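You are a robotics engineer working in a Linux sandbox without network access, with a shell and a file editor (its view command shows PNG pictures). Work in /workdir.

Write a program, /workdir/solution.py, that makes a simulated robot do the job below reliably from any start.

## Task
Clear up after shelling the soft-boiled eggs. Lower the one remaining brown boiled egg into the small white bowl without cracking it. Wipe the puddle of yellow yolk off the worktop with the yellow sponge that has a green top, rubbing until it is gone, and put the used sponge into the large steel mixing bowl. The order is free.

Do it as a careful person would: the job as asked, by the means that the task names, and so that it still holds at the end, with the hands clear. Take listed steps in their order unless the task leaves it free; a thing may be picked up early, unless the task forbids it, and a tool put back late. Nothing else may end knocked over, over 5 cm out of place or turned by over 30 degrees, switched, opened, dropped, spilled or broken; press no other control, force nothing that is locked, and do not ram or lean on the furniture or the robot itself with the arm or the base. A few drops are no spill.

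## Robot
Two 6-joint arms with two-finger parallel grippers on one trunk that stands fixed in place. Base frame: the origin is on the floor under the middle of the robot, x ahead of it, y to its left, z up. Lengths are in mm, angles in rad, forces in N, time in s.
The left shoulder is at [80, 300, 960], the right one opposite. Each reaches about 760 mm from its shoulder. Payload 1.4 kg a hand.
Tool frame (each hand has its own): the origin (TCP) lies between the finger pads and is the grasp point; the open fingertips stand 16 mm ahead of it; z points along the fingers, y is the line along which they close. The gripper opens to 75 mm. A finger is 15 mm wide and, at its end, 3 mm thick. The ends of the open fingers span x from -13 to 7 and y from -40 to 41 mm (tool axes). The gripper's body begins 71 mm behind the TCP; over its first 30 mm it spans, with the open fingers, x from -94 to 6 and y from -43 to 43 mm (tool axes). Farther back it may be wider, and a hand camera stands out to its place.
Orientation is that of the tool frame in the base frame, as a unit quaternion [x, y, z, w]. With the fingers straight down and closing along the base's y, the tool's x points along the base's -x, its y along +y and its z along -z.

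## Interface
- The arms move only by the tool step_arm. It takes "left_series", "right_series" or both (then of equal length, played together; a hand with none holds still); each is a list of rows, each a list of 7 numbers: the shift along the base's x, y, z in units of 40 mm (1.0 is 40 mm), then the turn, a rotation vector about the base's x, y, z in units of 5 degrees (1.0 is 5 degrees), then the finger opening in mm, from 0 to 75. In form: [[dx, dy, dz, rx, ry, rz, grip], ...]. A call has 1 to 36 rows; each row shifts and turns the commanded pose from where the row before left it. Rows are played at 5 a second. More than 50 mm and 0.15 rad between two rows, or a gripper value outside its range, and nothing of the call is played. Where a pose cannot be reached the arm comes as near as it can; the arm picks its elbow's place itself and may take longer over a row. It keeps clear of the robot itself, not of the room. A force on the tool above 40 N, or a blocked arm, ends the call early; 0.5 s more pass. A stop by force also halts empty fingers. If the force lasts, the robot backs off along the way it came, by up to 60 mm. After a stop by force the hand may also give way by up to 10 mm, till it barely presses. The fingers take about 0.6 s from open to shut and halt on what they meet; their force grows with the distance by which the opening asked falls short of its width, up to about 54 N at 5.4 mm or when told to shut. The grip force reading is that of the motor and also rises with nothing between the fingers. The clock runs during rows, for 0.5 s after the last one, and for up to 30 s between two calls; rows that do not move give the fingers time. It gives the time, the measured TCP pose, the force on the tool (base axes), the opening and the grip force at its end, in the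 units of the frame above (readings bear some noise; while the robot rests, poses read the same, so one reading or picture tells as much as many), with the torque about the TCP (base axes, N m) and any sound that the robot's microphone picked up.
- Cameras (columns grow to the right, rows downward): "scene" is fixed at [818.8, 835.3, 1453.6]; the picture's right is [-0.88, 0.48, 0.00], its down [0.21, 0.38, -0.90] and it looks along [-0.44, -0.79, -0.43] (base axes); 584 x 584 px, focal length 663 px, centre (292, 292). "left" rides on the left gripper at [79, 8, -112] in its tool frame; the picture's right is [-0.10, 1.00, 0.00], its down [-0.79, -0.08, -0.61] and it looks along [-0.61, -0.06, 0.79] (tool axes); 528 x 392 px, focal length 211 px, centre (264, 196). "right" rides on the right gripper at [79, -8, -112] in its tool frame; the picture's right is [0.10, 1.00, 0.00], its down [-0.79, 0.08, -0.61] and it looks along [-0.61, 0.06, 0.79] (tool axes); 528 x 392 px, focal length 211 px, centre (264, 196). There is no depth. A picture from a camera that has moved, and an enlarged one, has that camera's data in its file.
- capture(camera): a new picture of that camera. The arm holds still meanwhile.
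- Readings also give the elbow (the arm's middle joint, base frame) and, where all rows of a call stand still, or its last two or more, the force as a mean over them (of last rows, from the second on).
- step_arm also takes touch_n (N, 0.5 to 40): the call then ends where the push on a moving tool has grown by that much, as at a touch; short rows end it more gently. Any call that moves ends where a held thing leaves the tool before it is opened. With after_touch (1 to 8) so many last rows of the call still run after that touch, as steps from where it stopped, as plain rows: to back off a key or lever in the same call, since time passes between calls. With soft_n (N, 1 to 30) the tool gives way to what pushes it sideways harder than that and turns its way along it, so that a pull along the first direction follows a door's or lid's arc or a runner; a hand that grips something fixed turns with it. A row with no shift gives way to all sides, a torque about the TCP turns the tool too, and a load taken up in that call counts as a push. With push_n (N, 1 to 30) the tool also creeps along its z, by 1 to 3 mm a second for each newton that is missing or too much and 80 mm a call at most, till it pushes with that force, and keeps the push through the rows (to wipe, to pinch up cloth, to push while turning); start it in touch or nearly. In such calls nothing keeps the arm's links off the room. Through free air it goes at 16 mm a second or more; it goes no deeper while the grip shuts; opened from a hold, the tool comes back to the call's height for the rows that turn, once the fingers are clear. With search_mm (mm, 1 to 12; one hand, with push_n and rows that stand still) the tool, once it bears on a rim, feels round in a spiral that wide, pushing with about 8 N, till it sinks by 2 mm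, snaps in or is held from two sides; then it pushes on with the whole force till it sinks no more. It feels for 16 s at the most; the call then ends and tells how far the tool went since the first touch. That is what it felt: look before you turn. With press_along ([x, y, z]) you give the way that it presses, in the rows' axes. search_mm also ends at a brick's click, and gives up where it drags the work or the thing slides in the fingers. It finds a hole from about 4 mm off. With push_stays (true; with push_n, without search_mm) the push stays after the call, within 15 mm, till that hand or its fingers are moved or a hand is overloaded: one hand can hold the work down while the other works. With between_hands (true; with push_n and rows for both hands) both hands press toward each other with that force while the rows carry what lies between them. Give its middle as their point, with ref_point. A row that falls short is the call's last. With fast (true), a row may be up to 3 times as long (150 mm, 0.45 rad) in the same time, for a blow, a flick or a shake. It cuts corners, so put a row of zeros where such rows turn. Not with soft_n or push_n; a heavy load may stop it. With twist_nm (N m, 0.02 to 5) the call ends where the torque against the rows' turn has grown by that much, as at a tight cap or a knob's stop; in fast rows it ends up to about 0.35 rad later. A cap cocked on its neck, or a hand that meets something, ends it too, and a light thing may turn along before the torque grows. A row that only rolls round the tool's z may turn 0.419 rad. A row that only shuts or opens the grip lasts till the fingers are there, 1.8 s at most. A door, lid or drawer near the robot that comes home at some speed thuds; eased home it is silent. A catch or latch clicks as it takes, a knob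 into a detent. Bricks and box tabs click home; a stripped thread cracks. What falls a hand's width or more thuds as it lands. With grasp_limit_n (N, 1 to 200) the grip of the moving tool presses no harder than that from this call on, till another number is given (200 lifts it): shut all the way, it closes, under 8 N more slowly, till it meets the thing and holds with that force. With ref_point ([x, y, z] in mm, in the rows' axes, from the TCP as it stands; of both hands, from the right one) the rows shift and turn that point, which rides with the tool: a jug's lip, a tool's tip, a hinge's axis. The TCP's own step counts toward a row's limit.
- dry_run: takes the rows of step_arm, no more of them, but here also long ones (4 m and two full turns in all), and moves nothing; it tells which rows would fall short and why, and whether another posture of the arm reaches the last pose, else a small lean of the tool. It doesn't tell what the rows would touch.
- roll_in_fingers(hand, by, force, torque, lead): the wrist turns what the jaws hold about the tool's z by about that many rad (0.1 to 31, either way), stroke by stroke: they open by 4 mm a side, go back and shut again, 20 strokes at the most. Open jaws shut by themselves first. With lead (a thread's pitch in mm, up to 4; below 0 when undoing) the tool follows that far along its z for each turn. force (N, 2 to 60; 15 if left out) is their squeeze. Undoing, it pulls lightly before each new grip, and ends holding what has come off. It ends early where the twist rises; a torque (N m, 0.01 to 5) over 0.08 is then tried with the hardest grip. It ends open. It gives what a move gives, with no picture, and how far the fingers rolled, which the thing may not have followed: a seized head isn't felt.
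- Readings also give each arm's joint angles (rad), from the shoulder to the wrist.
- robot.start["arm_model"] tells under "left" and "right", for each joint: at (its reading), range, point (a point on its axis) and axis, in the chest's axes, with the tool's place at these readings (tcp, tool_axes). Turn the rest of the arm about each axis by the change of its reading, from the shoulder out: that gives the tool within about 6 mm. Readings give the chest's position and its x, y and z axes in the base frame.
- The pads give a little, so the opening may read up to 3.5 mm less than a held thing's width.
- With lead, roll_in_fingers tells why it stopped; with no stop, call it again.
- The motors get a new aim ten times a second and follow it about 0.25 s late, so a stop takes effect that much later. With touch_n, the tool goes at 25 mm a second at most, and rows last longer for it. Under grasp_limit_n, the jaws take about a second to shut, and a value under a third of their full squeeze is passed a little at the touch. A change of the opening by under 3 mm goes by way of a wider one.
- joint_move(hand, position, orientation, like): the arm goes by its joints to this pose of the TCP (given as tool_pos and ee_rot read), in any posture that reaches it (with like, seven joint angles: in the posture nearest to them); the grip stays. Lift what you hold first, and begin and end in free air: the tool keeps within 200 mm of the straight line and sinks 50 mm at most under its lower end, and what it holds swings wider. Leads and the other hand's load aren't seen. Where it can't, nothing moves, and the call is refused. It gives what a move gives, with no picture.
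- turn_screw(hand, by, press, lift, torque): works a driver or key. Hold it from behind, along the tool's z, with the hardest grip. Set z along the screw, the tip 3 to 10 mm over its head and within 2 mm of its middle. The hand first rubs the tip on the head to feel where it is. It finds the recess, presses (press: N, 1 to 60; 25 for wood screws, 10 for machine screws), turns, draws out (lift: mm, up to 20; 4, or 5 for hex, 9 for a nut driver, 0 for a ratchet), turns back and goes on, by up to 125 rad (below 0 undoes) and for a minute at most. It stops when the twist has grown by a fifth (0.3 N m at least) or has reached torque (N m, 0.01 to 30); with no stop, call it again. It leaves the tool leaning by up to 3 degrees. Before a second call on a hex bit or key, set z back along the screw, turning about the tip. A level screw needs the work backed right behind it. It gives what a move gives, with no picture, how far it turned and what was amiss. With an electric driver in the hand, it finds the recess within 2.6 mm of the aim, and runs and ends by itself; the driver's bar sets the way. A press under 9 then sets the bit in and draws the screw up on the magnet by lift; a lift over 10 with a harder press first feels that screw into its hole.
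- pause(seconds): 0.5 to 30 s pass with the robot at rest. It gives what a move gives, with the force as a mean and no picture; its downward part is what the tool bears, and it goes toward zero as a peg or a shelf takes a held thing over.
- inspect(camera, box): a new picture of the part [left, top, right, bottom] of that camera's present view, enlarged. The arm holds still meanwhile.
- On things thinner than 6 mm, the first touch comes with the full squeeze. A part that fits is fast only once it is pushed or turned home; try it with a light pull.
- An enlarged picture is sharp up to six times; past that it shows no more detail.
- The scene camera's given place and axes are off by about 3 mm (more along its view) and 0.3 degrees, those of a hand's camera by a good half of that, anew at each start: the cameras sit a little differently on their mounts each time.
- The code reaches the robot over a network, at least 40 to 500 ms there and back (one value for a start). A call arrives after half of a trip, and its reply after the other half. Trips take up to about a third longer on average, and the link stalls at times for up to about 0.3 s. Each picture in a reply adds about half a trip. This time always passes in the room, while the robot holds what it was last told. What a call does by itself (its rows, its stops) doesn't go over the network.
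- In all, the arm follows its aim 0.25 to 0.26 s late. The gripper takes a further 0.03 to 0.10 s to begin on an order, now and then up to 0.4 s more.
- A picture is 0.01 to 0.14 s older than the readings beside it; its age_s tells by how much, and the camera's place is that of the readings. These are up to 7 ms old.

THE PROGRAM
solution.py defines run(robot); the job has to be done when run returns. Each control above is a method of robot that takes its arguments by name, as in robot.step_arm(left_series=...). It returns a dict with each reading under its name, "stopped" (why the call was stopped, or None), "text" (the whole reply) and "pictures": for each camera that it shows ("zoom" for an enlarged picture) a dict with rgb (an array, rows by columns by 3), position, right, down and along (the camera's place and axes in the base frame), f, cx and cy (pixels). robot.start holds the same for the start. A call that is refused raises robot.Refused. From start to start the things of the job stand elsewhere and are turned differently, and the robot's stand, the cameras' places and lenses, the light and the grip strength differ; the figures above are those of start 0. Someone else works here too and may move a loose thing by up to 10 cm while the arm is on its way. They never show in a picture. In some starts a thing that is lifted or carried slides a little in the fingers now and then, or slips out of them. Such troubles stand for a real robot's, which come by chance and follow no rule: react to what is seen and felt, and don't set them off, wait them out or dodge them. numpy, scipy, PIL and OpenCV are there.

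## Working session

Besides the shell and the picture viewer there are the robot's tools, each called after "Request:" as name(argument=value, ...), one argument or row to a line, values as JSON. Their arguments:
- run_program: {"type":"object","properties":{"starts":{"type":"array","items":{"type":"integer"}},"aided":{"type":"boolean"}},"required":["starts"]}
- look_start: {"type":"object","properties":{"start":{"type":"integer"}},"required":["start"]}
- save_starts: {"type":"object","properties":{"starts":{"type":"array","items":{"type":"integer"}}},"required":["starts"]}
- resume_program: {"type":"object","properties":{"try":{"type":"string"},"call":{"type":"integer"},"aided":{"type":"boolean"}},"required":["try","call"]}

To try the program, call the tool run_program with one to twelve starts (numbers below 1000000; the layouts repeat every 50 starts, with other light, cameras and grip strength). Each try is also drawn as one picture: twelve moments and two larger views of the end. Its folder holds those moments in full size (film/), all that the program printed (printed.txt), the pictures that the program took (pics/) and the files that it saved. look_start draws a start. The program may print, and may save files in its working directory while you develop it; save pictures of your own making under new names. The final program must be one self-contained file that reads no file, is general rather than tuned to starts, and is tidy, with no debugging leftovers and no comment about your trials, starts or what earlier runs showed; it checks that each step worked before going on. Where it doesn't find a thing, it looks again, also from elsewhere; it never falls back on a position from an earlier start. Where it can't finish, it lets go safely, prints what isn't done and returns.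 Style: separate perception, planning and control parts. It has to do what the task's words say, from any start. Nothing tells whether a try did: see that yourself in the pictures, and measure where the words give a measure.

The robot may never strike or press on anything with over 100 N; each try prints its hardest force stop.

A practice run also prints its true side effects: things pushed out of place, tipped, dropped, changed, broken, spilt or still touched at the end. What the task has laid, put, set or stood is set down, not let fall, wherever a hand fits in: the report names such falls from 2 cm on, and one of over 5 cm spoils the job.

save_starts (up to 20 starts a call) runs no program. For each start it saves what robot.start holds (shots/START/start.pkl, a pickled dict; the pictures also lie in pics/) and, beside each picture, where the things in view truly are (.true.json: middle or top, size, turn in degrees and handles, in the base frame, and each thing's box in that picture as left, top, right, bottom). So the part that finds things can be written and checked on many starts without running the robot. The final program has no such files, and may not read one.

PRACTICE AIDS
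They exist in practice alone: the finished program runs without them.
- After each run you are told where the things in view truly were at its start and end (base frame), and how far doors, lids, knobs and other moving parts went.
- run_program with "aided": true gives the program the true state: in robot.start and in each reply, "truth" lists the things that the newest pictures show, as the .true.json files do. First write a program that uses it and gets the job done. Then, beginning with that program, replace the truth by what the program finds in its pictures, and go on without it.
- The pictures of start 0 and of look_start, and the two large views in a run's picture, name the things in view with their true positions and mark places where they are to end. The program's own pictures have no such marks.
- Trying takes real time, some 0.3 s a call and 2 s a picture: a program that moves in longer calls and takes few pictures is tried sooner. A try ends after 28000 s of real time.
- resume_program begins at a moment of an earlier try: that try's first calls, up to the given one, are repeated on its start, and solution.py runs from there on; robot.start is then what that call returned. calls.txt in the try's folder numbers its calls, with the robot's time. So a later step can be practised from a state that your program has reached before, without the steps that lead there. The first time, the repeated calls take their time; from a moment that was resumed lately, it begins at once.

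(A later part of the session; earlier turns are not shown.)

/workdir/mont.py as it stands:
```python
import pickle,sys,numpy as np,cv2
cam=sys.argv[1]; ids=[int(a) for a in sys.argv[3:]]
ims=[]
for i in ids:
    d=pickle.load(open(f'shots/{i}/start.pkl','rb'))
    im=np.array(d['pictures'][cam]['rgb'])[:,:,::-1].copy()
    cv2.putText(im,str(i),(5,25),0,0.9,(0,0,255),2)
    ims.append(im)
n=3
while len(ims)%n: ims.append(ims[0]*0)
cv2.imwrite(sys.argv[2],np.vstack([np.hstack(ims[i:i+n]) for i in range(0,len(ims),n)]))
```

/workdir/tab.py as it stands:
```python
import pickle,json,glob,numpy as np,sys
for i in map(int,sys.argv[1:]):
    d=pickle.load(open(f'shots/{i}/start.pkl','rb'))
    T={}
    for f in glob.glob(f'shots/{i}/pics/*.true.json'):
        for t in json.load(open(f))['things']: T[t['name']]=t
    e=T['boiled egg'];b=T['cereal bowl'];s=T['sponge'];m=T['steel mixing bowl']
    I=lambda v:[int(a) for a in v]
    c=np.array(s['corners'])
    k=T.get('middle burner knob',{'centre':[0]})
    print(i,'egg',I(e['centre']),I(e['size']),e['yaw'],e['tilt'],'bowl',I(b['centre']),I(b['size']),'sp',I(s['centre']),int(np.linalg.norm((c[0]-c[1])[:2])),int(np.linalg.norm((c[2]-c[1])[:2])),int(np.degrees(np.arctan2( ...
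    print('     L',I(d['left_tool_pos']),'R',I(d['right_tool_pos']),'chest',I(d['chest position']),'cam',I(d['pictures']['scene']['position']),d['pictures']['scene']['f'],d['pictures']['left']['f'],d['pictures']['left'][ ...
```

```bash
cd /workdir; python3 tab.py $(seq 20 39) | cut -c1-200 | sed 's/\[41, 44, 57\] -70.0 93//; s/\[150, 148, 68\]//; s/\[220, 217, 100\]//; s/210.9 (392, 528, 3).*//'
```

```text
20 egg [560, 87, 920]  bowl [529, 324, 934]  sp [620, -183, 916] 90 60 54 932.0 mix [561, -391, 950]  knob [0]
     L [305, 300, 883] R [302, -299, 884] chest [0, 0, 960] cam [299, 895, 1300] 719.7 
21 egg [410, 187, 920]  bowl [491, 384, 934]  sp [522, -55, 916] 59 89 15 932.0 mix [409, -369, 950]  knob [619, 15, 916]
     L [305, 301, 1033] R [237, -461, 1034] chest [0, 0, 959] cam [561, -923, 1508] 588.9 
22 egg [560, 187, 920]  bowl [535, 349, 934]  sp [517, -87, 916] 89 59 80 932.0 mix [598, -382, 950]  knob [0]
     L [306, 300, 886] R [395, -303, 885] chest [0, 0, 960] cam [1126, 642, 1392] 527.2 
23 egg [510, 187, 920]  bowl [539, 388, 934]  sp [592, -71, 916] 60 89 87 932.0 mix [533, -318, 950]  knob [0]
     L [302, 301, 888] R [305, -299, 884] chest [0, 0, 960] cam [715, -868, 1401] 647.0 
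24 egg [560, 187, 920]  bowl [551, 319, 934]  sp [684, -62, 921] 89 62 45 940.0 mix [556, -344, 950]  knob [0]
     L [305, 300, 884] R [306, -300, 884] chest [0, 0, 960] cam [662, -897, 1474] 598.3 
25 egg [460, 237, 920]  bowl [514, 398, 934]  sp [499, -54, 916] 59 89 25 932.0 mix [476, -247, 950]  knob [669, 65, 916]
     L [306, 299, 885] R [292, -378, 884] chest [0, 0, 960] cam [613, 1267, 1580] 802.3 
26 egg [560, 87, 920]  bowl [540, 270, 934]  sp [599, -182, 916] 90 59 0 932.0 mix [583, -396, 950]  knob [769, -85, 916]
     L [305, 301, 886] R [398, -300, 885] chest [0, 0, 959] cam [1116, 1022, 1358] 789.5 
27 egg [410, 137, 920]  bowl [382, 296, 934]  sp [363, -145, 916] 89 59 80 932.0 mix [485, -379, 950]  knob [0]
     L [306, 300, 1033] R [240, -465, 1034] chest [0, 0, 960] cam [660, 844, 1323] 645.5 
28 egg [460, 187, 920]  bowl [512, 402, 934]  sp [498, -76, 916] 59 89 5 932.0 mix [518, -327, 950]  knob [0]
     L [304, 302, 889] R [308, -297, 885] chest [0, 0, 960] cam [448, 932, 1474] 596.7 
29 egg [460, 187, 920]  bowl [484, 393, 934]  sp [512, -80, 916] 60 90 0 932.0 mix [489, -382, 950]  knob [0]
     L [306, 301, 884] R [299, -244, 884] chest [0, 0, 960] cam [766, -887, 1370] 667.2 
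30 egg [560, 187, 920]  bowl [606, 353, 934]  sp [551, -84, 916] 60 89 24 932.0 mix [548, -372, 950]  knob [0]
     L [397, 299, 885] R [306, -300, 884] chest [0, 0, 960] cam [1116, -1157, 1319] 802.3 
31 egg [560, 87, 920]  bowl [564, 289, 934]  sp [639, -176, 916] 89 60 59 932.0 mix [562, -465, 950]  knob [769, -85, 916]
     L [307, 302, 884] R [396, -303, 884] chest [0, 0, 960] cam [801, -995, 1475] 592.1 
32 egg [460, 87, 920]  bowl [542, 320, 934]  sp [492, -182, 916] 59 89 25 932.0 mix [477, -399, 950]  knob [669, -85, 916]
     L [306, 301, 884] R [299, -245, 884] chest [0, 0, 960] cam [699, 834, 1306] 721.5 
33 egg [610, 137, 920]  bowl [621, 355, 934]  sp [540, -127, 916] 60 90 87 932.0 mix [662, -338, 950]  knob [0]
     L [398, 303, 886] R [399, -298, 885] chest [0, 0, 959] cam [806, 883, 1416] 684.0 
34 egg [560, 187, 920]  bowl [613, 434, 934]  sp [533, -64, 916] 60 90 0 932.0 mix [579, -401, 950]  knob [0]
     L [394, 299, 889] R [399, -302, 875] chest [0, 0, 960] cam [807, 945, 1373] 687.5 
35 egg [560, 87, 920]  bowl [583, 255, 934]  sp [669, -132, 916] 60 89 -1 932.0 mix [617, -428, 950]  knob [769, -85, 916]
     L [393, 299, 889] R [398, -299, 885] chest [0, 0, 960] cam [512, -1023, 1390] 713.8 
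36 egg [510, 137, 920]  bowl [547, 371, 934]  sp [611, -115, 916] 89 59 64 932.0 mix [508, -342, 950]  knob [0]
     L [302, 300, 890] R [303, -300, 884] chest [0, 0, 959] cam [624, 914, 1371] 663.1 
37 egg [460, 187, 920]  bowl [506, 347, 934]  sp [509, -104, 916] 59 89 64 932.0 mix [502, -398, 950]  knob [0]
     L [307, 300, 884] R [306, -300, 883] chest [0, 0, 960] cam [582, -1296, 1474] 802.3 
38 egg [560, 187, 920]  bowl [609, 368, 934]  sp [530, -75, 916] 59 89 2 932.0 mix [566, -313, 950]  knob [0]
     L [393, 300, 887] R [306, -300, 884] chest [0, 0, 960] cam [484, 909, 1464] 605.3 
39 egg [560, 187, 920]  bowl [605, 444, 934]  sp [688, -67, 933] 93 59 71 962.0 mix [580, -381, 950]  knob [0]
     L [394, 301, 887] R [398, -303, 875] chest [0, 0, 960] cam [487, 962, 1484] 565.1 
```

```bash
cd /workdir; python3 mont.py scene tmp/a.png 21 23 24 30 31 35 37 39 27; grep -o '"name": "sponge[^}]*' shots/39/pics/000_scene.true.json shots/24/pics/000_scene.true.json
```

```text
shots/39/pics/000_scene.true.json:"name": "sponge", "centre": [688.0, -67.0, 933.0], "corners": [[742.0, -54.0, 930.0], [653.0, -24.0, 927.0], [634.0, -80.0, 936.0], [722.0, -110.0, 939.0]], "top_z": 962.0, "box": [185, 270, 239, 301]
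shots/24/pics/000_scene.true.json:"name": "sponge", "centre": [684.0, -62.0, 921.0], "corners": [[737.0, -73.0, 932.0], [675.0, -8.0, 930.0], [631.0, -52.0, 909.0], [693.0, -116.0, 912.0]], "top_z": 940.0, "box": [412, 324, 481, 375]
```

View /workdir/tmp/a.png

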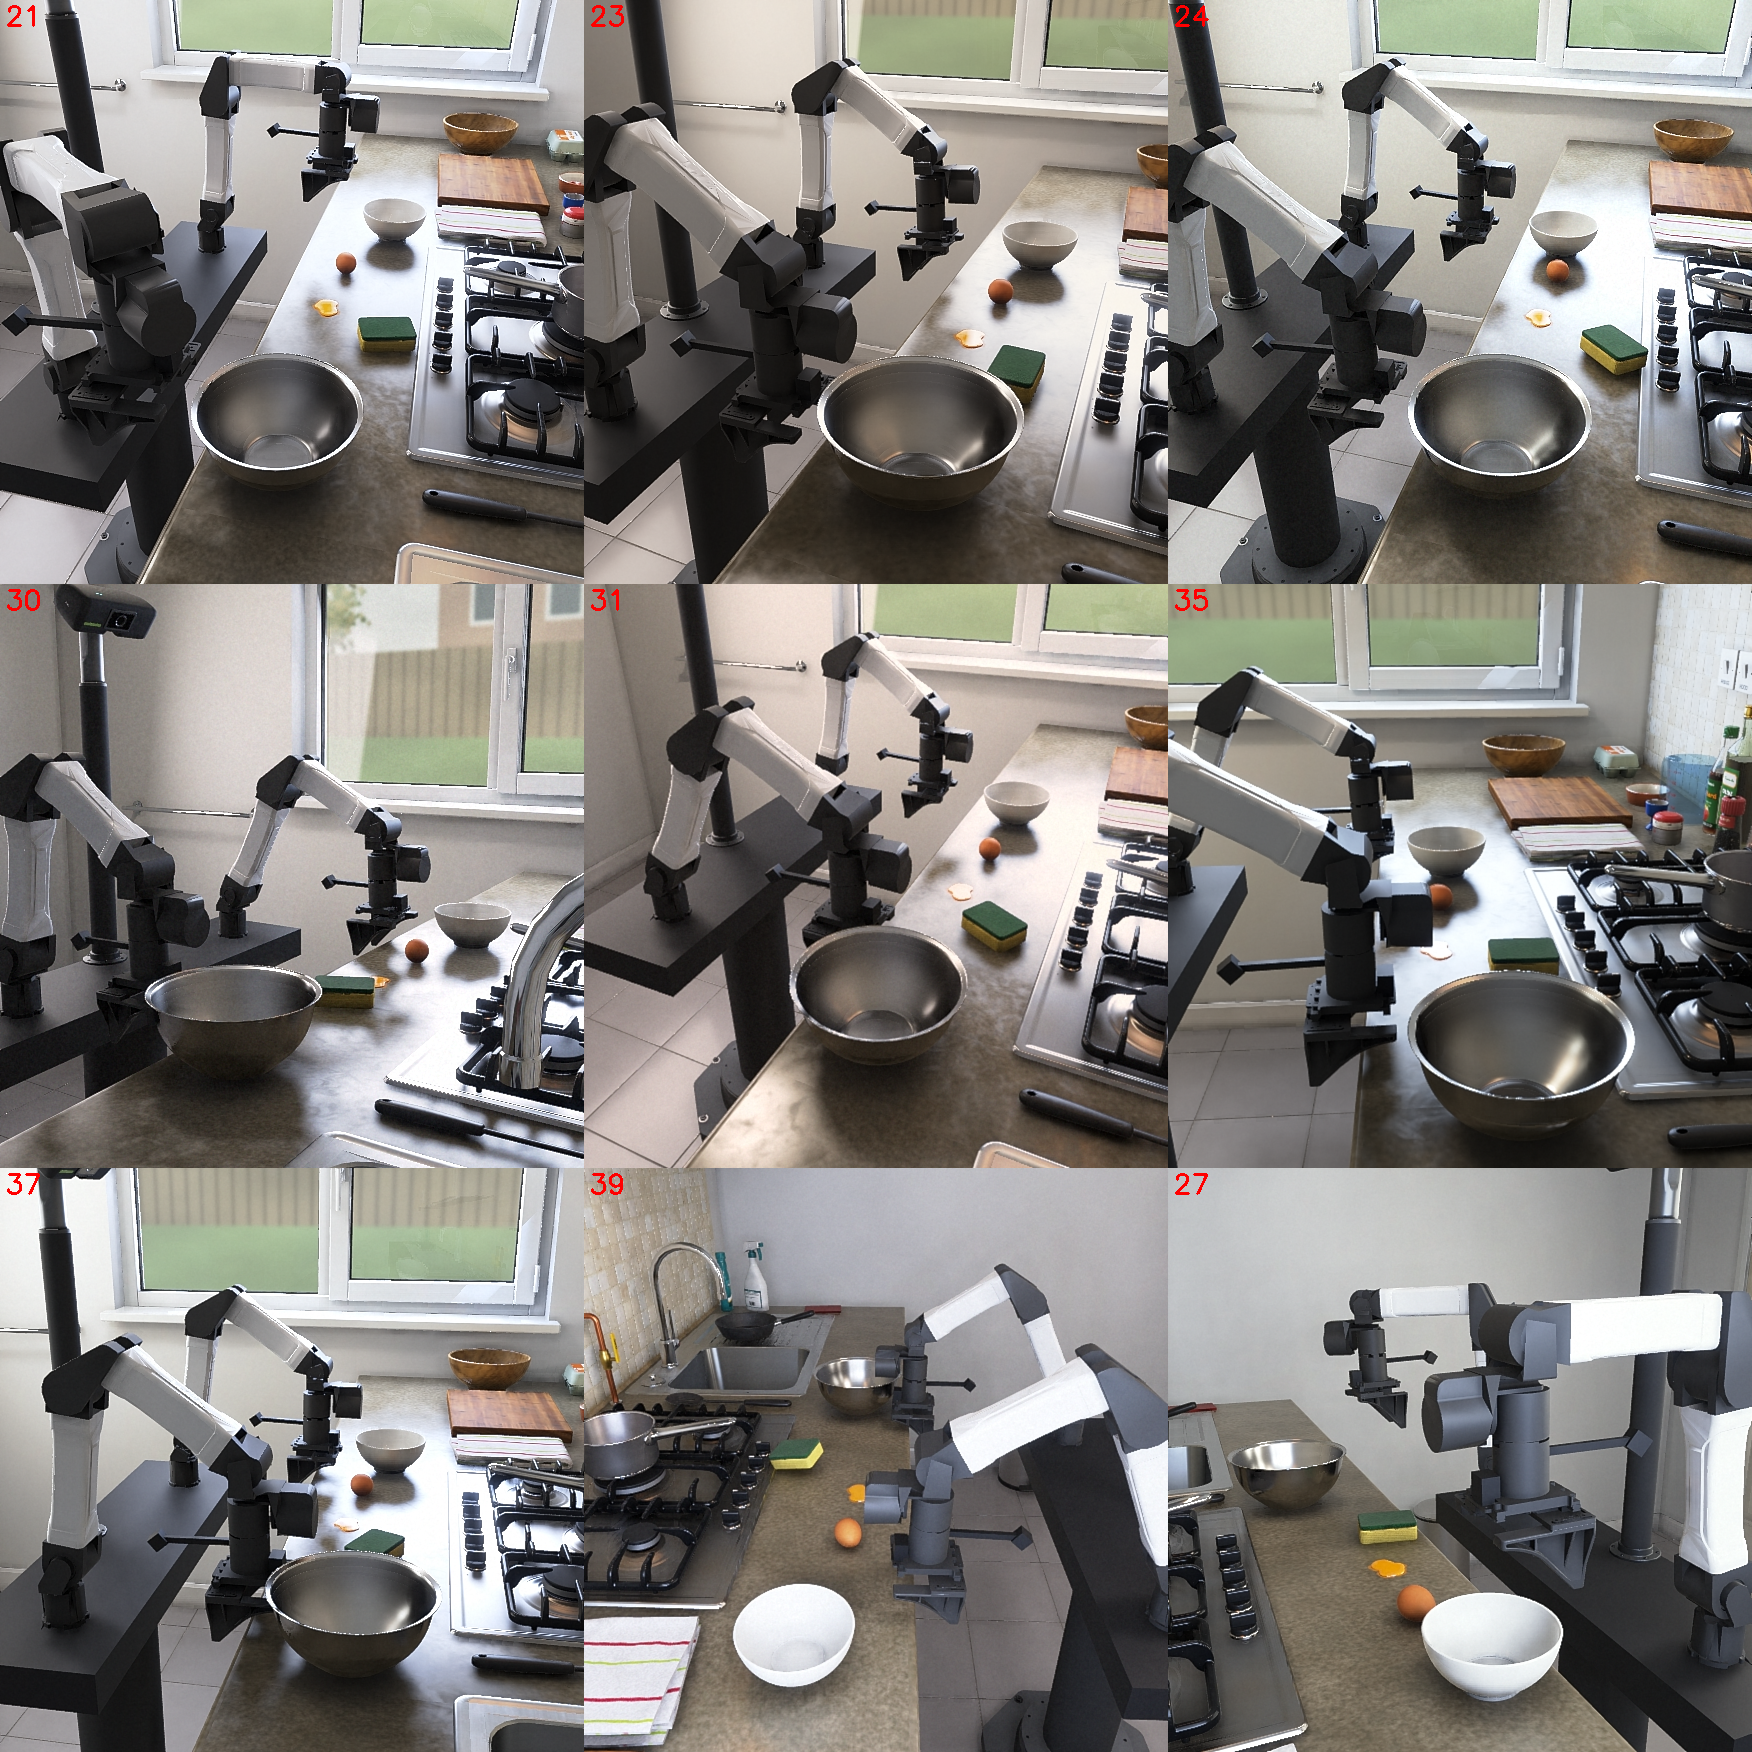

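```bash
cd /workdir; mkdir -p dev; cat > dev/kin.py <<'E'
import math, time, pickle, json
import numpy as np, cv2
from scipy.spatial.transform import Rotation as Rot

UP = np.array([0.0, 0.0, 1.0])
def unit(v):
    v = np.asarray(v, float)
    return v / np.linalg.norm(v)
def rot(axis, angle):
    return Rot.from_rotvec(unit(axis) * angle).as_matrix()
def wrap(a, period=2 * math.pi):
    return (a + period / 2) % period - period / 2
DOWN = np.diag([-1.0, 1.0, -1.0])
def tool_axes(heading, tilt, bank=0.0, roll=0.0):
    """degrees"""
    h, t, b, r = np.radians([heading, tilt, bank, roll])
    return rot(UP, h) @ rot([1, 0, 0], b) @ rot([0, 1, 0], -t) @ DOWN @ rot(UP, r)

class Kin:
    UPPER, FORE, BEND, LINK = 264.0, 252.3, 0.240, 74.0
    WRIST = np.array([-44.0, 0.0, -166.5])
    def __init__(self, side):
        self.base = np.array([60.0, 300.0 if side == 'left' else -300.0, 960.0])
    def inverse(self, p, R):
        w = p + R @ self.WRIST - self.base
        az = math.atan2(w[1], w[0])
        B = rot(UP, -az)
        w = B @ w; A = B @ R
        z = A[:, 2]
        pitch = math.atan2(z[0], z[2]) % (2 * math.pi)
        yaw = math.asin(np.clip(z[1], -1, 1))
        M = (rot([0, 1, 0], pitch) @ rot([1, 0, 0], -yaw)).T @ A
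        roll = math.atan2(M[1, 0], M[0, 0])
        x = w[0] - 20 - self.LINK * math.sin(pitch); h = w[2] - self.LINK * math.cos(pitch)
        d = math.hypot(x, h)
        c = (d * d - self.UPPER ** 2 - self.FORE ** 2) / (2 * self.UPPER * self.FORE)
        if abs(c) > 1: return None
        e = math.acos(c)
        s = math.atan2(x, h) - math.atan2(self.FORE * math.sin(e), self.UPPER + self.FORE * math.cos(e))
        return np.array([az, s, e + self.BEND, pitch - s - e - self.BEND, yaw, roll])
    def forward(self, q):
        az, s, e, wp, yaw, roll = q
        pitch = s + e + wp
        x = 20 + self.UPPER * math.sin(s) + self.FORE * math.sin(s + e - self.BEND) + self.LINK * math.sin(pitch)
        h = self.UPPER * math.cos(s) + self.FORE * math.cos(s + e - self.BEND) + self.LINK * math.cos(pitch)
        B = rot(UP, az)
        R = B @ rot([0, 1, 0], pitch) @ rot([1, 0, 0], -yaw) @ rot(UP, roll)
        return self.base + B @ np.array([x, 0, h]) - R @ self.WRIST, R
E
cat > tmp/t.py <<'E'
import sys; sys.path.insert(0,'dev')
from kin import *
np.set_printoptions(precision=3,suppress=True)
for i in (0,1,13,34):
    d=pickle.load(open(f'shots/{i}/start.pkl','rb'))
    for s in ('left','right'):
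        k=Kin(s); p=np.array(d[s+'_tool_pos']);R=Rot.from_quat(d[s+'_ee_rot']).as_matrix()
        q=k.inverse(p,R); print(q,d[s+'_joint angles'],k.forward(q)[0]-p)
        c=d['pictures'][s]; print('   cam',R.T@(c['position']-p),R.T@c['right'],R.T@c['along'])
E
python3 tmp/t.py
```

```text
[0.006 0.084 1.526 1.53  0.006 0.006] [-0.007, 0.084, 0.0, 1.525, 1.531, 1.576, -0.005] [0. 0. 0.]
   cam [  78.677    8.17  -111.711] [-0.096  0.995  0.002] [-0.608 -0.061  0.791]
[-0.633  0.022  1.585  1.531  0.008 -0.627] [-0.632, 0.024, 0.0, 1.585, 1.531, 1.564, -0.627] [0. 0. 0.]
   cam [  79.251   -8.329 -112.671] [0.099 0.995 0.002] [-0.607  0.059  0.792]
[-0.003  0.464  1.628  1.048 -0.006  0.003] [0.003, 0.466, 0.0, 1.627, 1.049, 1.566, -0.003] [0. 0. 0.]
   cam [  79.023    7.254 -112.005] [-0.099  0.995 -0.   ] [-0.609 -0.061  0.791]
[ 0.007  0.138  2.065  0.935 -0.008 -0.003] [0.005, 0.138, 0.0, 2.065, 0.934, 1.578, -0.005] [ 0.  0. -0.]
   cam [  78.329   -7.913 -112.451] [ 0.098  0.995 -0.001] [-0.61   0.061  0.79 ]
[ 0.005  0.136  2.063  0.944 -0.006  0.007] [-0.003, 0.136, 0.0, 2.065, 0.942, 1.566, -0.005] [0. 0. 0.]
   cam [  79.139    7.271 -111.688] [-0.097  0.995 -0.003] [-0.61  -0.057  0.79 ]
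[-0.274  0.127  2.079  0.932 -0.005 -0.28 ] [-0.272, 0.127, 0.0, 2.079, 0.932, 1.578, -0.278] [0. 0. 0.]
   cam [  78.515   -6.804 -112.617] [ 0.097  0.995 -0.   ] [-0.609  0.059  0.791]
[-0.005  0.461  1.618  1.07   0.008  0.005] [0.005, 0.463, 0.0, 1.618, 1.07, 1.578, -0.005] [-0.  0.  0.]
   cam [  78.478    8.117 -111.812] [-0.097  0.995 -0.001] [-0.608 -0.059  0.792]
[-0.005  0.477  1.648  1.007 -0.006 -0.005] [-0.005, 0.476, 0.0, 1.649, 1.004, 1.578, -0.005] [ 0.  0. -0.]
   cam [  79.779   -7.772 -112.459] [ 0.098  0.995 -0.001] [-0.61   0.061  0.79 ]
```

```bash
cd /workdir; cat > dev/ctl0.py <<'E'
np.set_printoptions(precision=1, suppress=True, linewidth=200)
LOG = []
class Arm:
    def __init__(self, robot, side):
        self.robot, self.side, self.kin = robot, side, Kin(side)
        self.read(robot.start); self.cp, self.cR = self.p.copy(), self.R.copy(); self.grip = 75.0
    def read(self, r):
        s = self.side
        self.p = np.array(r[s + '_tool_pos']); self.R = Rot.from_quat(r[s + '_ee_rot']).as_matrix()
        self.f = np.array(r[s + '_force']); self.w = r[s + '_width']; self.ff = r[s+'_finger_force']; self.last = r
    def rows(self, rows, tag='', **kw):
        r = self.robot.step_arm(**{self.side + '_series': [[float(a) for a in row] for row in rows]}, **kw)
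        for row in rows:
            self.cp = self.cp + np.array(row[:3]) * 40
            self.cR = Rot.from_rotvec(np.radians(np.array(row[3:6]) * 5.)).as_matrix() @ self.cR
        self.read(r)
        print(f"{r['clock']:.1f} {self.side} {tag} p", self.p, 'err', self.p - self.cp, np.degrees(Rot.from_matrix(self.R @ self.cR.T).as_rotvec()), 'f', self.f, 'w', self.w, self.ff, r['stopped'], list(r['pictures']), {k:v for k,v in r.items() if not k.startswith(('left','right','chest')) and k not in ('text','pictures','clock','stopped','truth')})
        if r['stopped']:
            print(r['text']); self.cp, self.cR = self.p.copy(), self.R.copy()
        return r
    def go(self, p, R=None, step=30, tag='', hold=0, **kw):
        R = self.cR if R is None else R
        d = np.array(p) - self.cp; rv = Rot.from_matrix(R @ self.cR.T).as_rotvec()
        n = max(1, math.ceil(np.linalg.norm(d) / step), math.ceil(np.linalg.norm(rv) / 0.1))
        return self.rows([[*(d / n / 40), *(np.degrees(rv) / n / 5), self.grip]] * n + [[0]*6+[self.grip]]*hold, tag, **kw)
    def setgrip(self, g, n=1, **kw):
        self.grip = g
        return self.rows([[0] * 6 + [g]] * n, 'grip', **kw)
def snap(robot, cam, tag, box=None):
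    r = robot.capture(camera=cam) if box is None else robot.inspect(camera=cam, box=[int(b) for b in box])
    LOG.append((tag, r)); pickle.dump(LOG, open('log.pkl', 'wb'))
    print('   snap', len(LOG)-1, cam, tag, [(t['name'][:10], t['centre'], t.get('corners',''), t.get('top_z','')) for t in r.get('truth', []) if t['name'] in ('sponge','boiled egg')])
    return r
def truth(r, name):
    return [t for t in r['truth'] if t['name'] == name][0]
def proj(c, P):
    d = np.asarray(P, float) - c['position']
    return np.stack([d @ c['right'], d @ c['down']], -1) / (d @ c['along'])[..., None] * c['f'] + [c['cx'], c['cy']]
def zoom(robot, P, tag, h=70):
    u, v = np.clip(proj(robot.start['pictures']['scene'], P), h, 584-h)
    return snap(robot, 'scene', tag, [u-h, v-h, u+h, v+h])
E
cat > dev/e1.py <<'E'
def run(robot):
    L, R = Arm(robot, 'left'), Arm(robot, 'right')
    egg = np.array(truth(robot.start, 'boiled egg')['centre']); sp = np.array(truth(robot.start, 'sponge')['centre'])
    bowl = np.array(truth(robot.start, 'cereal bowl')['centre'])
    for a in (L, R):
        a.go(a.cp + [-20, 0, 140], tag='up')
        a.rows([[0]*6+[75]], 'still')
        a.rows([[0]*6+[75]]*3, 'still')
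    print(L.last['text'])
    r = snap(robot, 'scene', 'up'); print(r.keys(), r['text'])
    print(robot.dry_run(left_series=[[10,0,0,0,0,0,75]]))
    A = tool_axes(-12, 30)
    L.go(egg + [-100, 20, 180], A); snap(robot, 'left', 'a')
    L.go(egg - 100 * A[:, 2], A); snap(robot, 'left', 'b'); snap(robot, 'scene', 'b')
    L.go(egg - 50 * A[:, 2], A, step=15); snap(robot, 'left', 'c'); r = zoom(robot, egg, 'c'); print({k:v for k,v in r['pictures']['zoom'].items() if k!='rgb'}, r['pictures']['zoom']['rgb'].shape)
    for d in ([0,3,0],[0,3,0],[0,3,0],[0,-3,0],[0,-3,0],[0,-3,0],[0,0,3],[0,0,3],[0,0,3],[0,0,-3],[0,0,-3],[0,0,-3],[3,0,0],[3,0,0],[-3,0,0],[-3,0,0]):
        L.go(L.cp + d, tag=str(d))
    L.go(egg + [-200, 100, 180], A)
    B = tool_axes(2, 38)
    R.go(sp + [-120, -20, 200], B); snap(robot, 'right', 'a')
    R.go(sp - 120 * B[:, 2], B); snap(robot, 'right', 'b'); snap(robot, 'scene', 'b')
    R.go(sp - 70 * B[:, 2], B, step=15); snap(robot, 'right', 'c'); zoom(robot, sp, 'c')
    snap(robot, 'right', 'cz', [150,100,380,300])
E
cat dev/kin.py dev/ctl0.py dev/e1.py > solution.py
```

```text
(no output)
```

Request:
run_program(
  starts=[1],
  aided=true,
)

```text
start 1: the program ran to its end; ended at 46 s after 42 calls; force stops 0; side effects: sponge was laid on the spill, not wiped over it; picture: runs/003_start1/film.png
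truly, at the start (base frame, mm): boiled egg middle [560.0, 187.0, 920.0], turned -70.0 degrees; cereal bowl middle [609.0, 382.0, 934.0], turned 4.0 degrees; sponge middle [608.0, -102.0, 916.0]; steel mixing bowl middle [560.0, -372.0, 950.0], turned -60.0 degrees; back left burner knob middle [769.0, 147.0, 916.0], turned to 0.0 degrees (shut 0.0, open 150.0); front left burner knob middle [769.0, 81.0, 916.0], turned to 0.0 degrees (shut 0.0, open 150.0); top narrow unit drawer middle [790.0, 475.0, 778.0], slid to 0.0 (shut 0.0, open 660.0)
truly, at the end (base frame, mm): boiled egg middle [560.0, 187.0, 920.0], turned -70.0 degrees; cereal bowl middle [609.0, 382.0, 934.0], turned 4.0 degrees; sponge middle [608.0, -102.0, 916.0]; steel mixing bowl middle [560.0, -372.0, 950.0], turned -60.0 degrees; back right burner knob middle [769.0, -117.0, 916.0], turned to 0.0 degrees (shut 0.0, open 150.0); front right burner knob middle [769.0, -51.0, 916.0], turned to 0.0 degrees (shut 0.0, open 150.0); middle burner knob middle [769.0, 15.0, 916.0], turned to 0.0 degrees (shut 0.0, open 150.0); front left burner knob middle [769.0, 81.0, 916.0], turned to 0.0 degrees (shut 0.0, open 150.0); top wide unit pan drawer middle [786.0, -85.0, 775.0], slid to 0.0 (shut 0.0, open 660.0); back left burner knob middle [769.0, 147.0, 916.0], turned to 0.0 degrees (shut 0.0, open 150.0); medium burner cap middle [900.0, -191.0, 935.0], turned -90.0 degrees; medium burner crown middle [900.0, -190.0, 926.0], turned -90.0 degrees
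truly, parts that move: back left burner knob turns from 0 (shut) to 150 (open) degrees: 0 at the start, 0 to 0 on the way, 0 at the end; front left burner knob turns from 0 (shut) to 150 (open) degrees: 0 at the start, 0 to 0 on the way, 0 at the end; top narrow unit drawer slides from 0 (shut) to 660 (open) mm: 0 at the start, 0 to 0 on the way, 0 at the end; middle burner knob turns from 0 (shut) to 150 (open) degrees: 0 at the start, 0 to 0 on the way, 0 at the end; front right burner knob turns from 0 (shut) to 150 (open) degrees: 0 at the start, 0 to 0 on the way, 0 at the end; back right burner knob turns from 0 (shut) to 150 (open) degrees: 0 at the start, 0 to 0 on the way, 0 at the end; top wide unit pan drawer slides from 0 (shut) to 660 (open) mm: 0 at the start, 0 to 0 on the way, 0 at the end
r [ 0.2  1.5 -3.1] [-0.1 -0.7 -0. ] f [-1.8  1.6  0.6] w 75.0 0.0 None [] {}
28.8 left [0, 0, -3] p [536.3 193.5 965.6] err [ 0.8  1.3 -0.7] [-0.1 -0.8 -0. ] f [0.9 0.1 1.7] w 75.0 0.0 None [] {}
29.8 left [0, 0, -3] p [535.8 193.9 961.8] err [ 0.3  1.7 -1.5] [-0.  -0.7 -0.1] f [ 2.2 -0.5  2.7] w 75.0 0.1 None [] {}
30.8 left [3, 0, 0] p [536.4 193.7 957.6] err [-2.1  1.5 -5.7] [ 0.  -0.1 -0.1] f [-5.   1.4 -1.6] w 75.0 0.1 None [] {}
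31.8 left [3, 0, 0] p [540.6 193.2 957.6] err [-0.9  1.  -5.7] [-0.  -0.4 -0.1] f [-8.5  2.  -3.5] w 75.0 0.0 None [] {}
32.9 left [-3, 0, 0] p [539.2 193.1 955.9] err [ 0.7  0.9 -7.4] [-0.  -0.2 -0. ] f [ 4.4 -0.5  2.6] w 75.0 0.0 None [] {}
33.9 left [-3, 0, 0] p [536.5 192.9 952.4] err [  1.    0.7 -10.9] [ 0.2  0.4 -0.1] f [10.3 -1.1  2.9] w 75.0 0.0 None [] {}
36.6 left  p [ 361.8  287.9 1087.8] err [  1.8   0.9 -12.2] [0.3 0.4 0.3] f [-0.1 -0.9 -3.8] w 75.0 0.0 None [] {}
39.5 right  p [ 486.3 -124.9 1116. ] err [-1.7 -2.9 -0. ] [0.4 0.3 0.4] f [-5.6 -4.5 -5.9] w 75.0 0.0 None [] {}
   snap 6 right a [('boiled egg', [560.0, 187.0, 920.0], '', ''), ('sponge', [608.0, -102.0, 916.0], [[654.0, -130.0, 929.0], [651.0, -70.0, 903.0], [562.0, -74.0, 903.0], [565.0, -134.0, 903.0]], 932.0)]
41.6 right  p [ 533.7 -103.7 1016.6] err [-0.5  0.9  6. ] [ 0.4 -0.5  0.1] f [ 1.5 -0.2  3.5] w 75.0 0.1 None [] {}
   snap 7 right b [('boiled egg', [560.0, 187.0, 920.0], '', ''), ('sponge', [608.0, -102.0, 916.0], [[654.0, -130.0, 929.0], [651.0, -70.0, 903.0], [562.0, -74.0, 903.0], [565.0, -134.0, 903.0]], 932.0)]
   snap 8 scene b [('boiled egg', [560.0, 187.0, 920.0], '', ''), ('sponge', [608.0, -102.0, 916.0], [[654.0, -130.0, 929.0], [651.0, -70.0, 903.0], [562.0, -74.0, 903.0], [565.0, -134.0, 903.0]], 932.0)]
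44.2 right  p [ 561.1 -103.   972.3] err [-3.8  0.5  1.1] [-0.2  0.2 -0.3] f [-9.4 -3.7 -3.4] w 75.0 0.0 None [] {}
   snap 9 right c [('boiled egg', [560.0, 187.0, 920.0], '', ''), ('sponge', [608.0, -102.0, 916.0], [[654.0, -130.0, 929.0], [651.0, -70.0, 903.0], [562.0, -74.0, 903.0], [565.0, -134.0, 903.0]], 932.0)]
   snap 10 scene c [('boiled egg', [560.0, 187.0, 920.0], '', ''), ('sponge', [608.0, -102.0, 916.0], [[654.0, -130.0, 929.0], [651.0, -70.0, 903.0], [562.0, -74.0, 903.0], [565.0, -134.0, 903.0]], 932.0)]
   snap 11 right cz [('boiled egg', [560.0, 187.0, 920.0], '', ''), ('sponge', [608.0, -102.0, 916.0], [[654.0, -130.0, 929.0], [651.0, -70.0, 903.0], [562.0, -74.0, 903.0], [565.0, -134.0, 903.0]], 932.0)]
```

```bash
cd /workdir; ls runs/003_start1 runs/003_start1/pics; grep -v snap runs/003_start1/printed.txt | cut -c1-600 | head -70
cat > mp.py <<'E'
import sys,cv2,numpy as np
out=sys.argv[1]; n=int(sys.argv[2]); W=int(sys.argv[3]); ims=[]
for f in sys.argv[4:]:
    im=cv2.imread(f); im=cv2.resize(im,(W,int(im.shape[0]*W/im.shape[1])),interpolation=cv2.INTER_AREA)
    cv2.putText(im,f.replace('runs/','').replace('/pics','')[-30:],(3,14),0,0.45,(0,0,255),1); ims.append(im)
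rows=[]
for i in range(0,len(ims),n):
    r=ims[i:i+n]; H=max(a.shape[0] for a in r)
    r=[np.pad(a,((0,H-a.shape[0]),(0,0),(0,0))) for a in r]
    while len(r)<n: r.append(r[0]*0)
    rows.append(np.hstack(r))
cv2.imwrite(out,np.vstack(rows))
E
python3 mp.py tmp/a.png 4 440 runs/003_start1/pics/*.png
```

```text
runs/003_start1:
calls.txt
film
film.png
log.pkl
pics
printed.txt
solution.py

runs/003_start1/pics:
000_left.json
000_left.png
000_right.json
000_right.png
000_scene.json
000_scene.png
008_scene.json
008_scene.png
011_left.json
011_left.png
013_left.json
013_left.png
015_scene.json
015_scene.png
017_left.json
017_left.png
018_zoom.json
018_zoom.png
041_right.json
041_right.png
043_right.json
043_right.png
045_scene.json
045_scene.png
047_right.json
047_right.png
048_zoom.json
048_zoom.png
049_zoom.json
049_zoom.png
1.7 left up p [ 378.7  297.8 1011.3] err [  1.7  -0.3 -14.3] [ 0.   1.  -0.1] f [-0.8  0.4 -1.2] w 75.0 0.0 None [] {}
2.8 left still p [ 378.7  297.8 1011.5] err [  1.7  -0.3 -14.1] [ 0.   1.  -0.1] f [-0.1 -0.4 -1.4] w 75.0 0.1 None [] {}
4.2 left still p [ 378.7  297.8 1011.6] err [  1.7  -0.3 -14. ] [ 0.   1.  -0.1] f [ 0.6 -0.5 -1.9] w 75.0 0.1 None [] {}
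6.1 right up p [ 284.8 -299.4 1020.4] err [-1.6  0.4 -4.2] [ 0.1  0.7 -0. ] f [-0.8  0.8 -3.8] w 75.0 0.1 None [] {}
7.1 right still p [ 284.8 -299.3 1020.4] err [-1.6  0.5 -4.2] [-0.   0.8 -0. ] f [-0.2  0.1 -1.7] w 75.0 0.0 None [] {}
8.6 right still p [ 284.8 -299.3 1020.5] err [-1.6  0.5 -4.1] [ 0.1  0.7 -0. ] f [-0.1  1.  -2.2] w 75.0 0.1 None [] {}
clock: 4.2
left_tool_pos: [378.7, 297.8, 1011.6]
left_ee_rot: [0.004, 1.0, -0.003, -0.008]
left_force: [0.6, -0.5, -1.9]
left_mean force: [0.3, 0.29, -1.89]
left_ft_torque: [-0.02, -0.08, 0.04]
left_width: 75.0
left_finger_force: 0.1
left_joint angles: [0.003, 0.382, 0.0, 1.246, 1.529, 1.566, -0.005]
left_elbow: [178.0, 299.0, 1204.9]
right_tool_pos: [306.4, -299.7, 884.6]
right_ee_rot: [-0.005, 1.0, -0.004, 0.002]
right_force: [-0.7, -0.2, -0.1]
right_mean force: [0.12, -0.12, 0.06]
right_ft_torque: [0.0, 0.02, 0.01]
right_width: 75.0
right_finger_force: 0.0
right_joint angles: [0.007, 0.138, 0.0, 2.065, 0.934, 1.578, -0.005]
right_elbow: [115.9, -300.1, 1221.0]
left joints allow a turn about the tool's z of: [2.094, -2.094]
chest position: [0.0, 0.1, 960.0]
chest axes: [[1.0, 0.0, 0.0], [0.0, 1.0, 0.0], [0.0, 0.0, 1.0]]
dict_keys(['stopped', 'text', 'taken', 'truth', 'pictures']) taken
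{'stopped': None, 'text': 'left hand would fall short: row 1 (row 1: joint 4 at its end (1 is at the shoulder); short by 391.0 mm and 0.0 rad; no clear posture reaches the last pose from here)', 'left hand would fall short': 'row 1 (row 1: joint 4 at its end (1 is at the shoulder); short by 391.0 mm and 0.0 rad; no clear posture reaches the last pose from here)', 'truth': [{'name': 'boiled egg', 'centre': [560.0, 187.0, 920.0], 'size': [41.0, 44.0, 57.0], 'yaw': -70.0, 'tilt': 93, 'foot_top_z': [898.0, 942.0]}, {'name': 'cereal bowl', 'centre': [609.0, 382.0, 934.0], 'size': [150.0, 148.0, 68.
11.5 left  p [ 459.   209.5 1087.5] err [ -1.    2.5 -12.5] [0.  0.6 0.1] f [-4.9  1.9 -5.2] w 75.0 0.0 None [] {}
13.6 left  p [ 509.8  197.5 1005. ] err [-1.3  0.1 -1.6] [-0.2 -0.5  0.1] f [-3.1  0.6  0.2] w 75.0 0.0 None [] {}
16.3 left  p [534.6 191.3 963.6] err [-0.9 -0.9  0.3] [-0.2 -0.7  0.1] f [0.2 0.1 2.2] w 75.0 0.1 None [] {}
{'position': array([ 504.4, 1225.8, 1580.1]), 'right': array([-1.,  0.,  0.]), 'down': array([ 0. ,  0.4, -0.9]), 'along': array([-0. , -0.9, -0.4]), 'f': 3346.6, 'cx': 446.3, 'cy': -216.9, 'age_s': 0.036} (584, 584, 3)
18.3 left [0, 3, 0] p [535.3 193.2 962.8] err [-0.2 -2.  -0.5] [-0.2 -0.7  0.1] f [ 0.1 -0.5  2.2] w 75.0 0.1 None [] {}
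19.3 left [0, 3, 0] p [535.9 197.2 962.3] err [ 0.4 -1.  -1. ] [ 0.  -0.5  0.3] f [ 0.8 -0.2  0. ] w 75.0 0.0 None [] {}
20.3 left [0, 3, 0] p [535.4 200.8 960.5] err [-0.1 -0.4 -2.8] [ 0.1 -0.4  0.3] f [ 0.7 -0.5  1.8] w 75.0 0.0 None [] {}
21.4 left [0, -3, 0] p [535.1 199.6 960.2] err [-0.4  1.4 -3.1] [ 0.1 -0.3  0.3] f [-3.8  1.6  0.4] w 75.0 0.0 None [] {}
22.5 left [0, -3, 0] p [534.8 197.6 960.3] err [-0.7  2.4 -3. ] [ 0.1 -0.4  0. ] f [ 0.5 -0.2  0.7] w 75.0 0.0 None [] {}
23.5 left [0, -3, 0] p [533.9 194.4 960.1] err [-1.6  2.2 -3.2] [ 0.  -0.3 -0.1] f [-3.3  1.8  0.8] w 75.0 0.2 None [] {}
24.5 left [0, 0, 3] p [534.9 193.8 961.5] err [-0.6  1.6 -4.8] [-0.1 -0.6 -0. ] f [-5.9  1.8 -1. ] w 75.0 0.1 None [] {}
25.5 left [0, 0, 3] p [536.  193.7 964.6] err [ 0.5  1.5 -4.7] [-0.1 -0.7 -0. ] f [-5.6  2.2 -1.9] w 75.0 0.0 None [] {}
26.6 left [0, 0, 3] p [535.7 193.8 966.3] err [ 0.2  1.6 -6. ] [-0.1 -0.7 -0. ] f [-4.9  2.2 -2.6] w 75.0 0.2 None [] {}
27.7 left [0, 0, -3] p [535.7 193.7 966.2] err [ 0.2  1.5 -3.1] [-0.1 -0.7 -0. ] f [-1.8  1.6  0.6] w 75.0 0.0 None [] {}
28.8 left [0, 0, -3] p [536.3 193.5 965.6] err [ 0.8  1.3 -0.7] [-0.1 -0.8 -0. ] f [0.9 0.1 1.7] w 75.0 0.0 None [] {}
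29.8 left [0, 0, -3] p [535.8 193.9 961.8] err [ 0.3  1.7 -1.5] [-0.  -0.7 -0.1] f [ 2.2 -0.5  2.7] w 75.0 0.1 None [] {}
30.8 left [3, 0, 0] p [536.4 193.7 957.6] err [-2.1  1.5 -5.7] [ 0.  -0.1 -0.1] f [-5.   1.4 -1.6] w 75.0 0.1 None [] {}
31.8 left [3, 0, 0] p [540.6 193.2 957.6] err [-0.9  1.  -5.7] [-0.  -0.4 -0.1] f [-8.5  2.  -3.5] w 75.0 0.0 None [] {}
32.9 left [-3, 0, 0] p [539.2 193.1 955.9] err [ 0.7  0.9 -7.4] [-0.  -0.2 -0. ] f [ 4.4 -0.5  2.6] w 75.0 0.0 None [] {}
33.9 left [-3, 0, 0] p [536.5 192.9 952.4] err [  1.    0.7 -10.9] [ 0.2  0.4 -0.1] f [10.3 -1.1  2.9] w 75.0 0.0 None [] {}
36.6 left  p [ 361.8  287.9 1087.8] err [  1.8   0.9 -12.2] [0.3 0.4 0.3] f [-0.1 -0.9 -3.8] w 75.0 0.0 None [] {}
39.5 right  p [ 486.3 -124.9 1116. ] err [-1.7 -2.9 -0. ] [0.4 0.3 0.4] f [-5.6 -4.5 -5.9] w 75.0 0.0 None [] {}
41.6 right  p [ 533.7 -103.7 1016.6] err [-0.5  0.9  6. ] [ 0.4 -0.5  0.1] f [ 1.5 -0.2  3.5] w 75.0 0.1 None [] {}
44.2 right  p [ 561.1 -103.   972.3] err [-3.8  0.5  1.1] [-0.2  0.2 -0.3] f [-9.4 -3.7 -3.4] w 75.0 0.0 None [] {}
```

View /workdir/tmp/a.png

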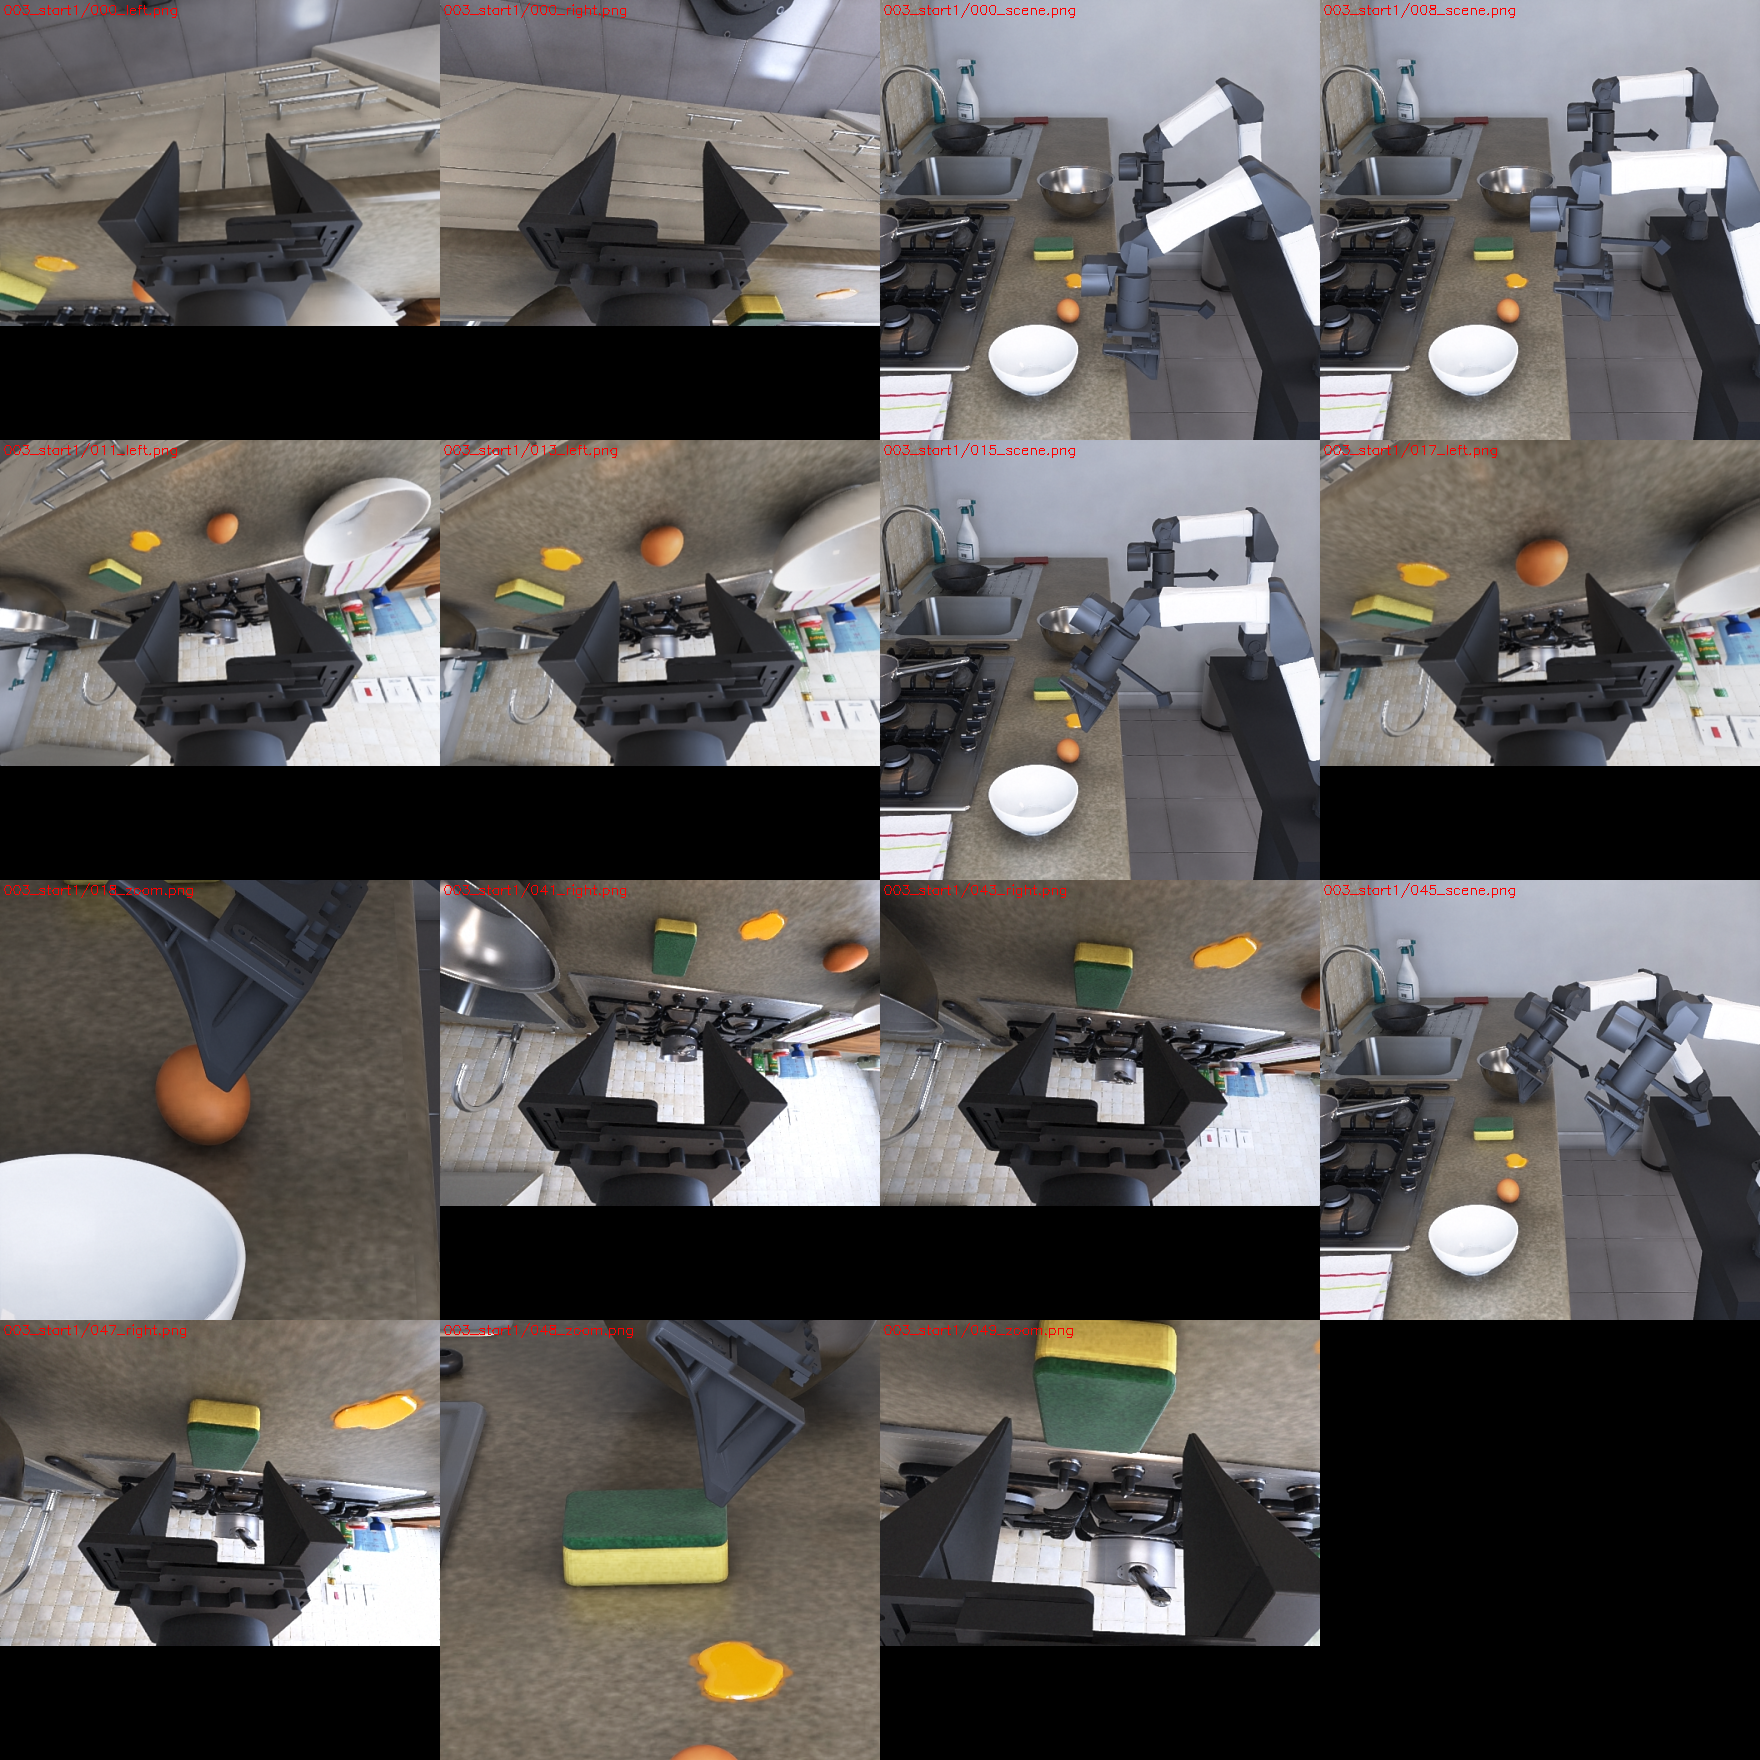

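```bash
cd /workdir; head -12 runs/003_start1/calls.txt | cut -c1-250; cat > tmp/t.py <<'E'
import sys; sys.path.insert(0,'dev')
exec(open('dev/kin.py').read()); exec(open('dev/ctl0.py').read())
from scipy.optimize import least_squares
L=pickle.load(open(sys.argv[1]+'/log.pkl','rb'))
ims=[]
for tag,r in L:
    for n,c in r['pictures'].items():
        if n not in ('left','right'): continue
        im=cv2.resize(c['rgb'][:,:,::-1].copy(),None,fx=1.5,fy=1.5)
        P=[];U=[]
        for t in r['truth']:
            u=proj(c,t['centre']); cv2.circle(im,tuple((u*1.5).astype(int)),3,(255,0,255),-1)
            if 'box' in t:
                b=t['box']; cv2.rectangle(im,(int(b[0]*1.5),int(b[1]*1.5)),(int(b[2]*1.5),int(b[3]*1.5)),(0,255,255),1)
            for k in t.get('corners',[]):
                cv2.circle(im,tuple((proj(c,[k[0],k[1],932])*1.5).astype(int)),2,(0,0,255),-1)
        ims.append(im)
print(r['truth'][0])
cv2.imwrite('tmp/a.png',np.vstack([np.hstack(ims[i:i+2]) for i in (0,2,4)]))
E
python3 tmp/t.py runs/003_start1
```

```text
1 1.7 s step_arm
2 2.8 s step_arm
3 4.2 s step_arm
4 6.1 s step_arm
5 7.1 s step_arm
6 8.6 s step_arm
7 8.9 s capture
8 9.4 s dry_run
9 11.5 s step_arm
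10 11.9 s capture
11 13.6 s step_arm
12 14.0 s capture
{'name': 'boiled egg', 'centre': [560.0, 187.0, 920.0], 'size': [41.0, 44.0, 57.0], 'yaw': -70.0, 'tilt': 93, 'foot_top_z': [898.0, 942.0]}
```

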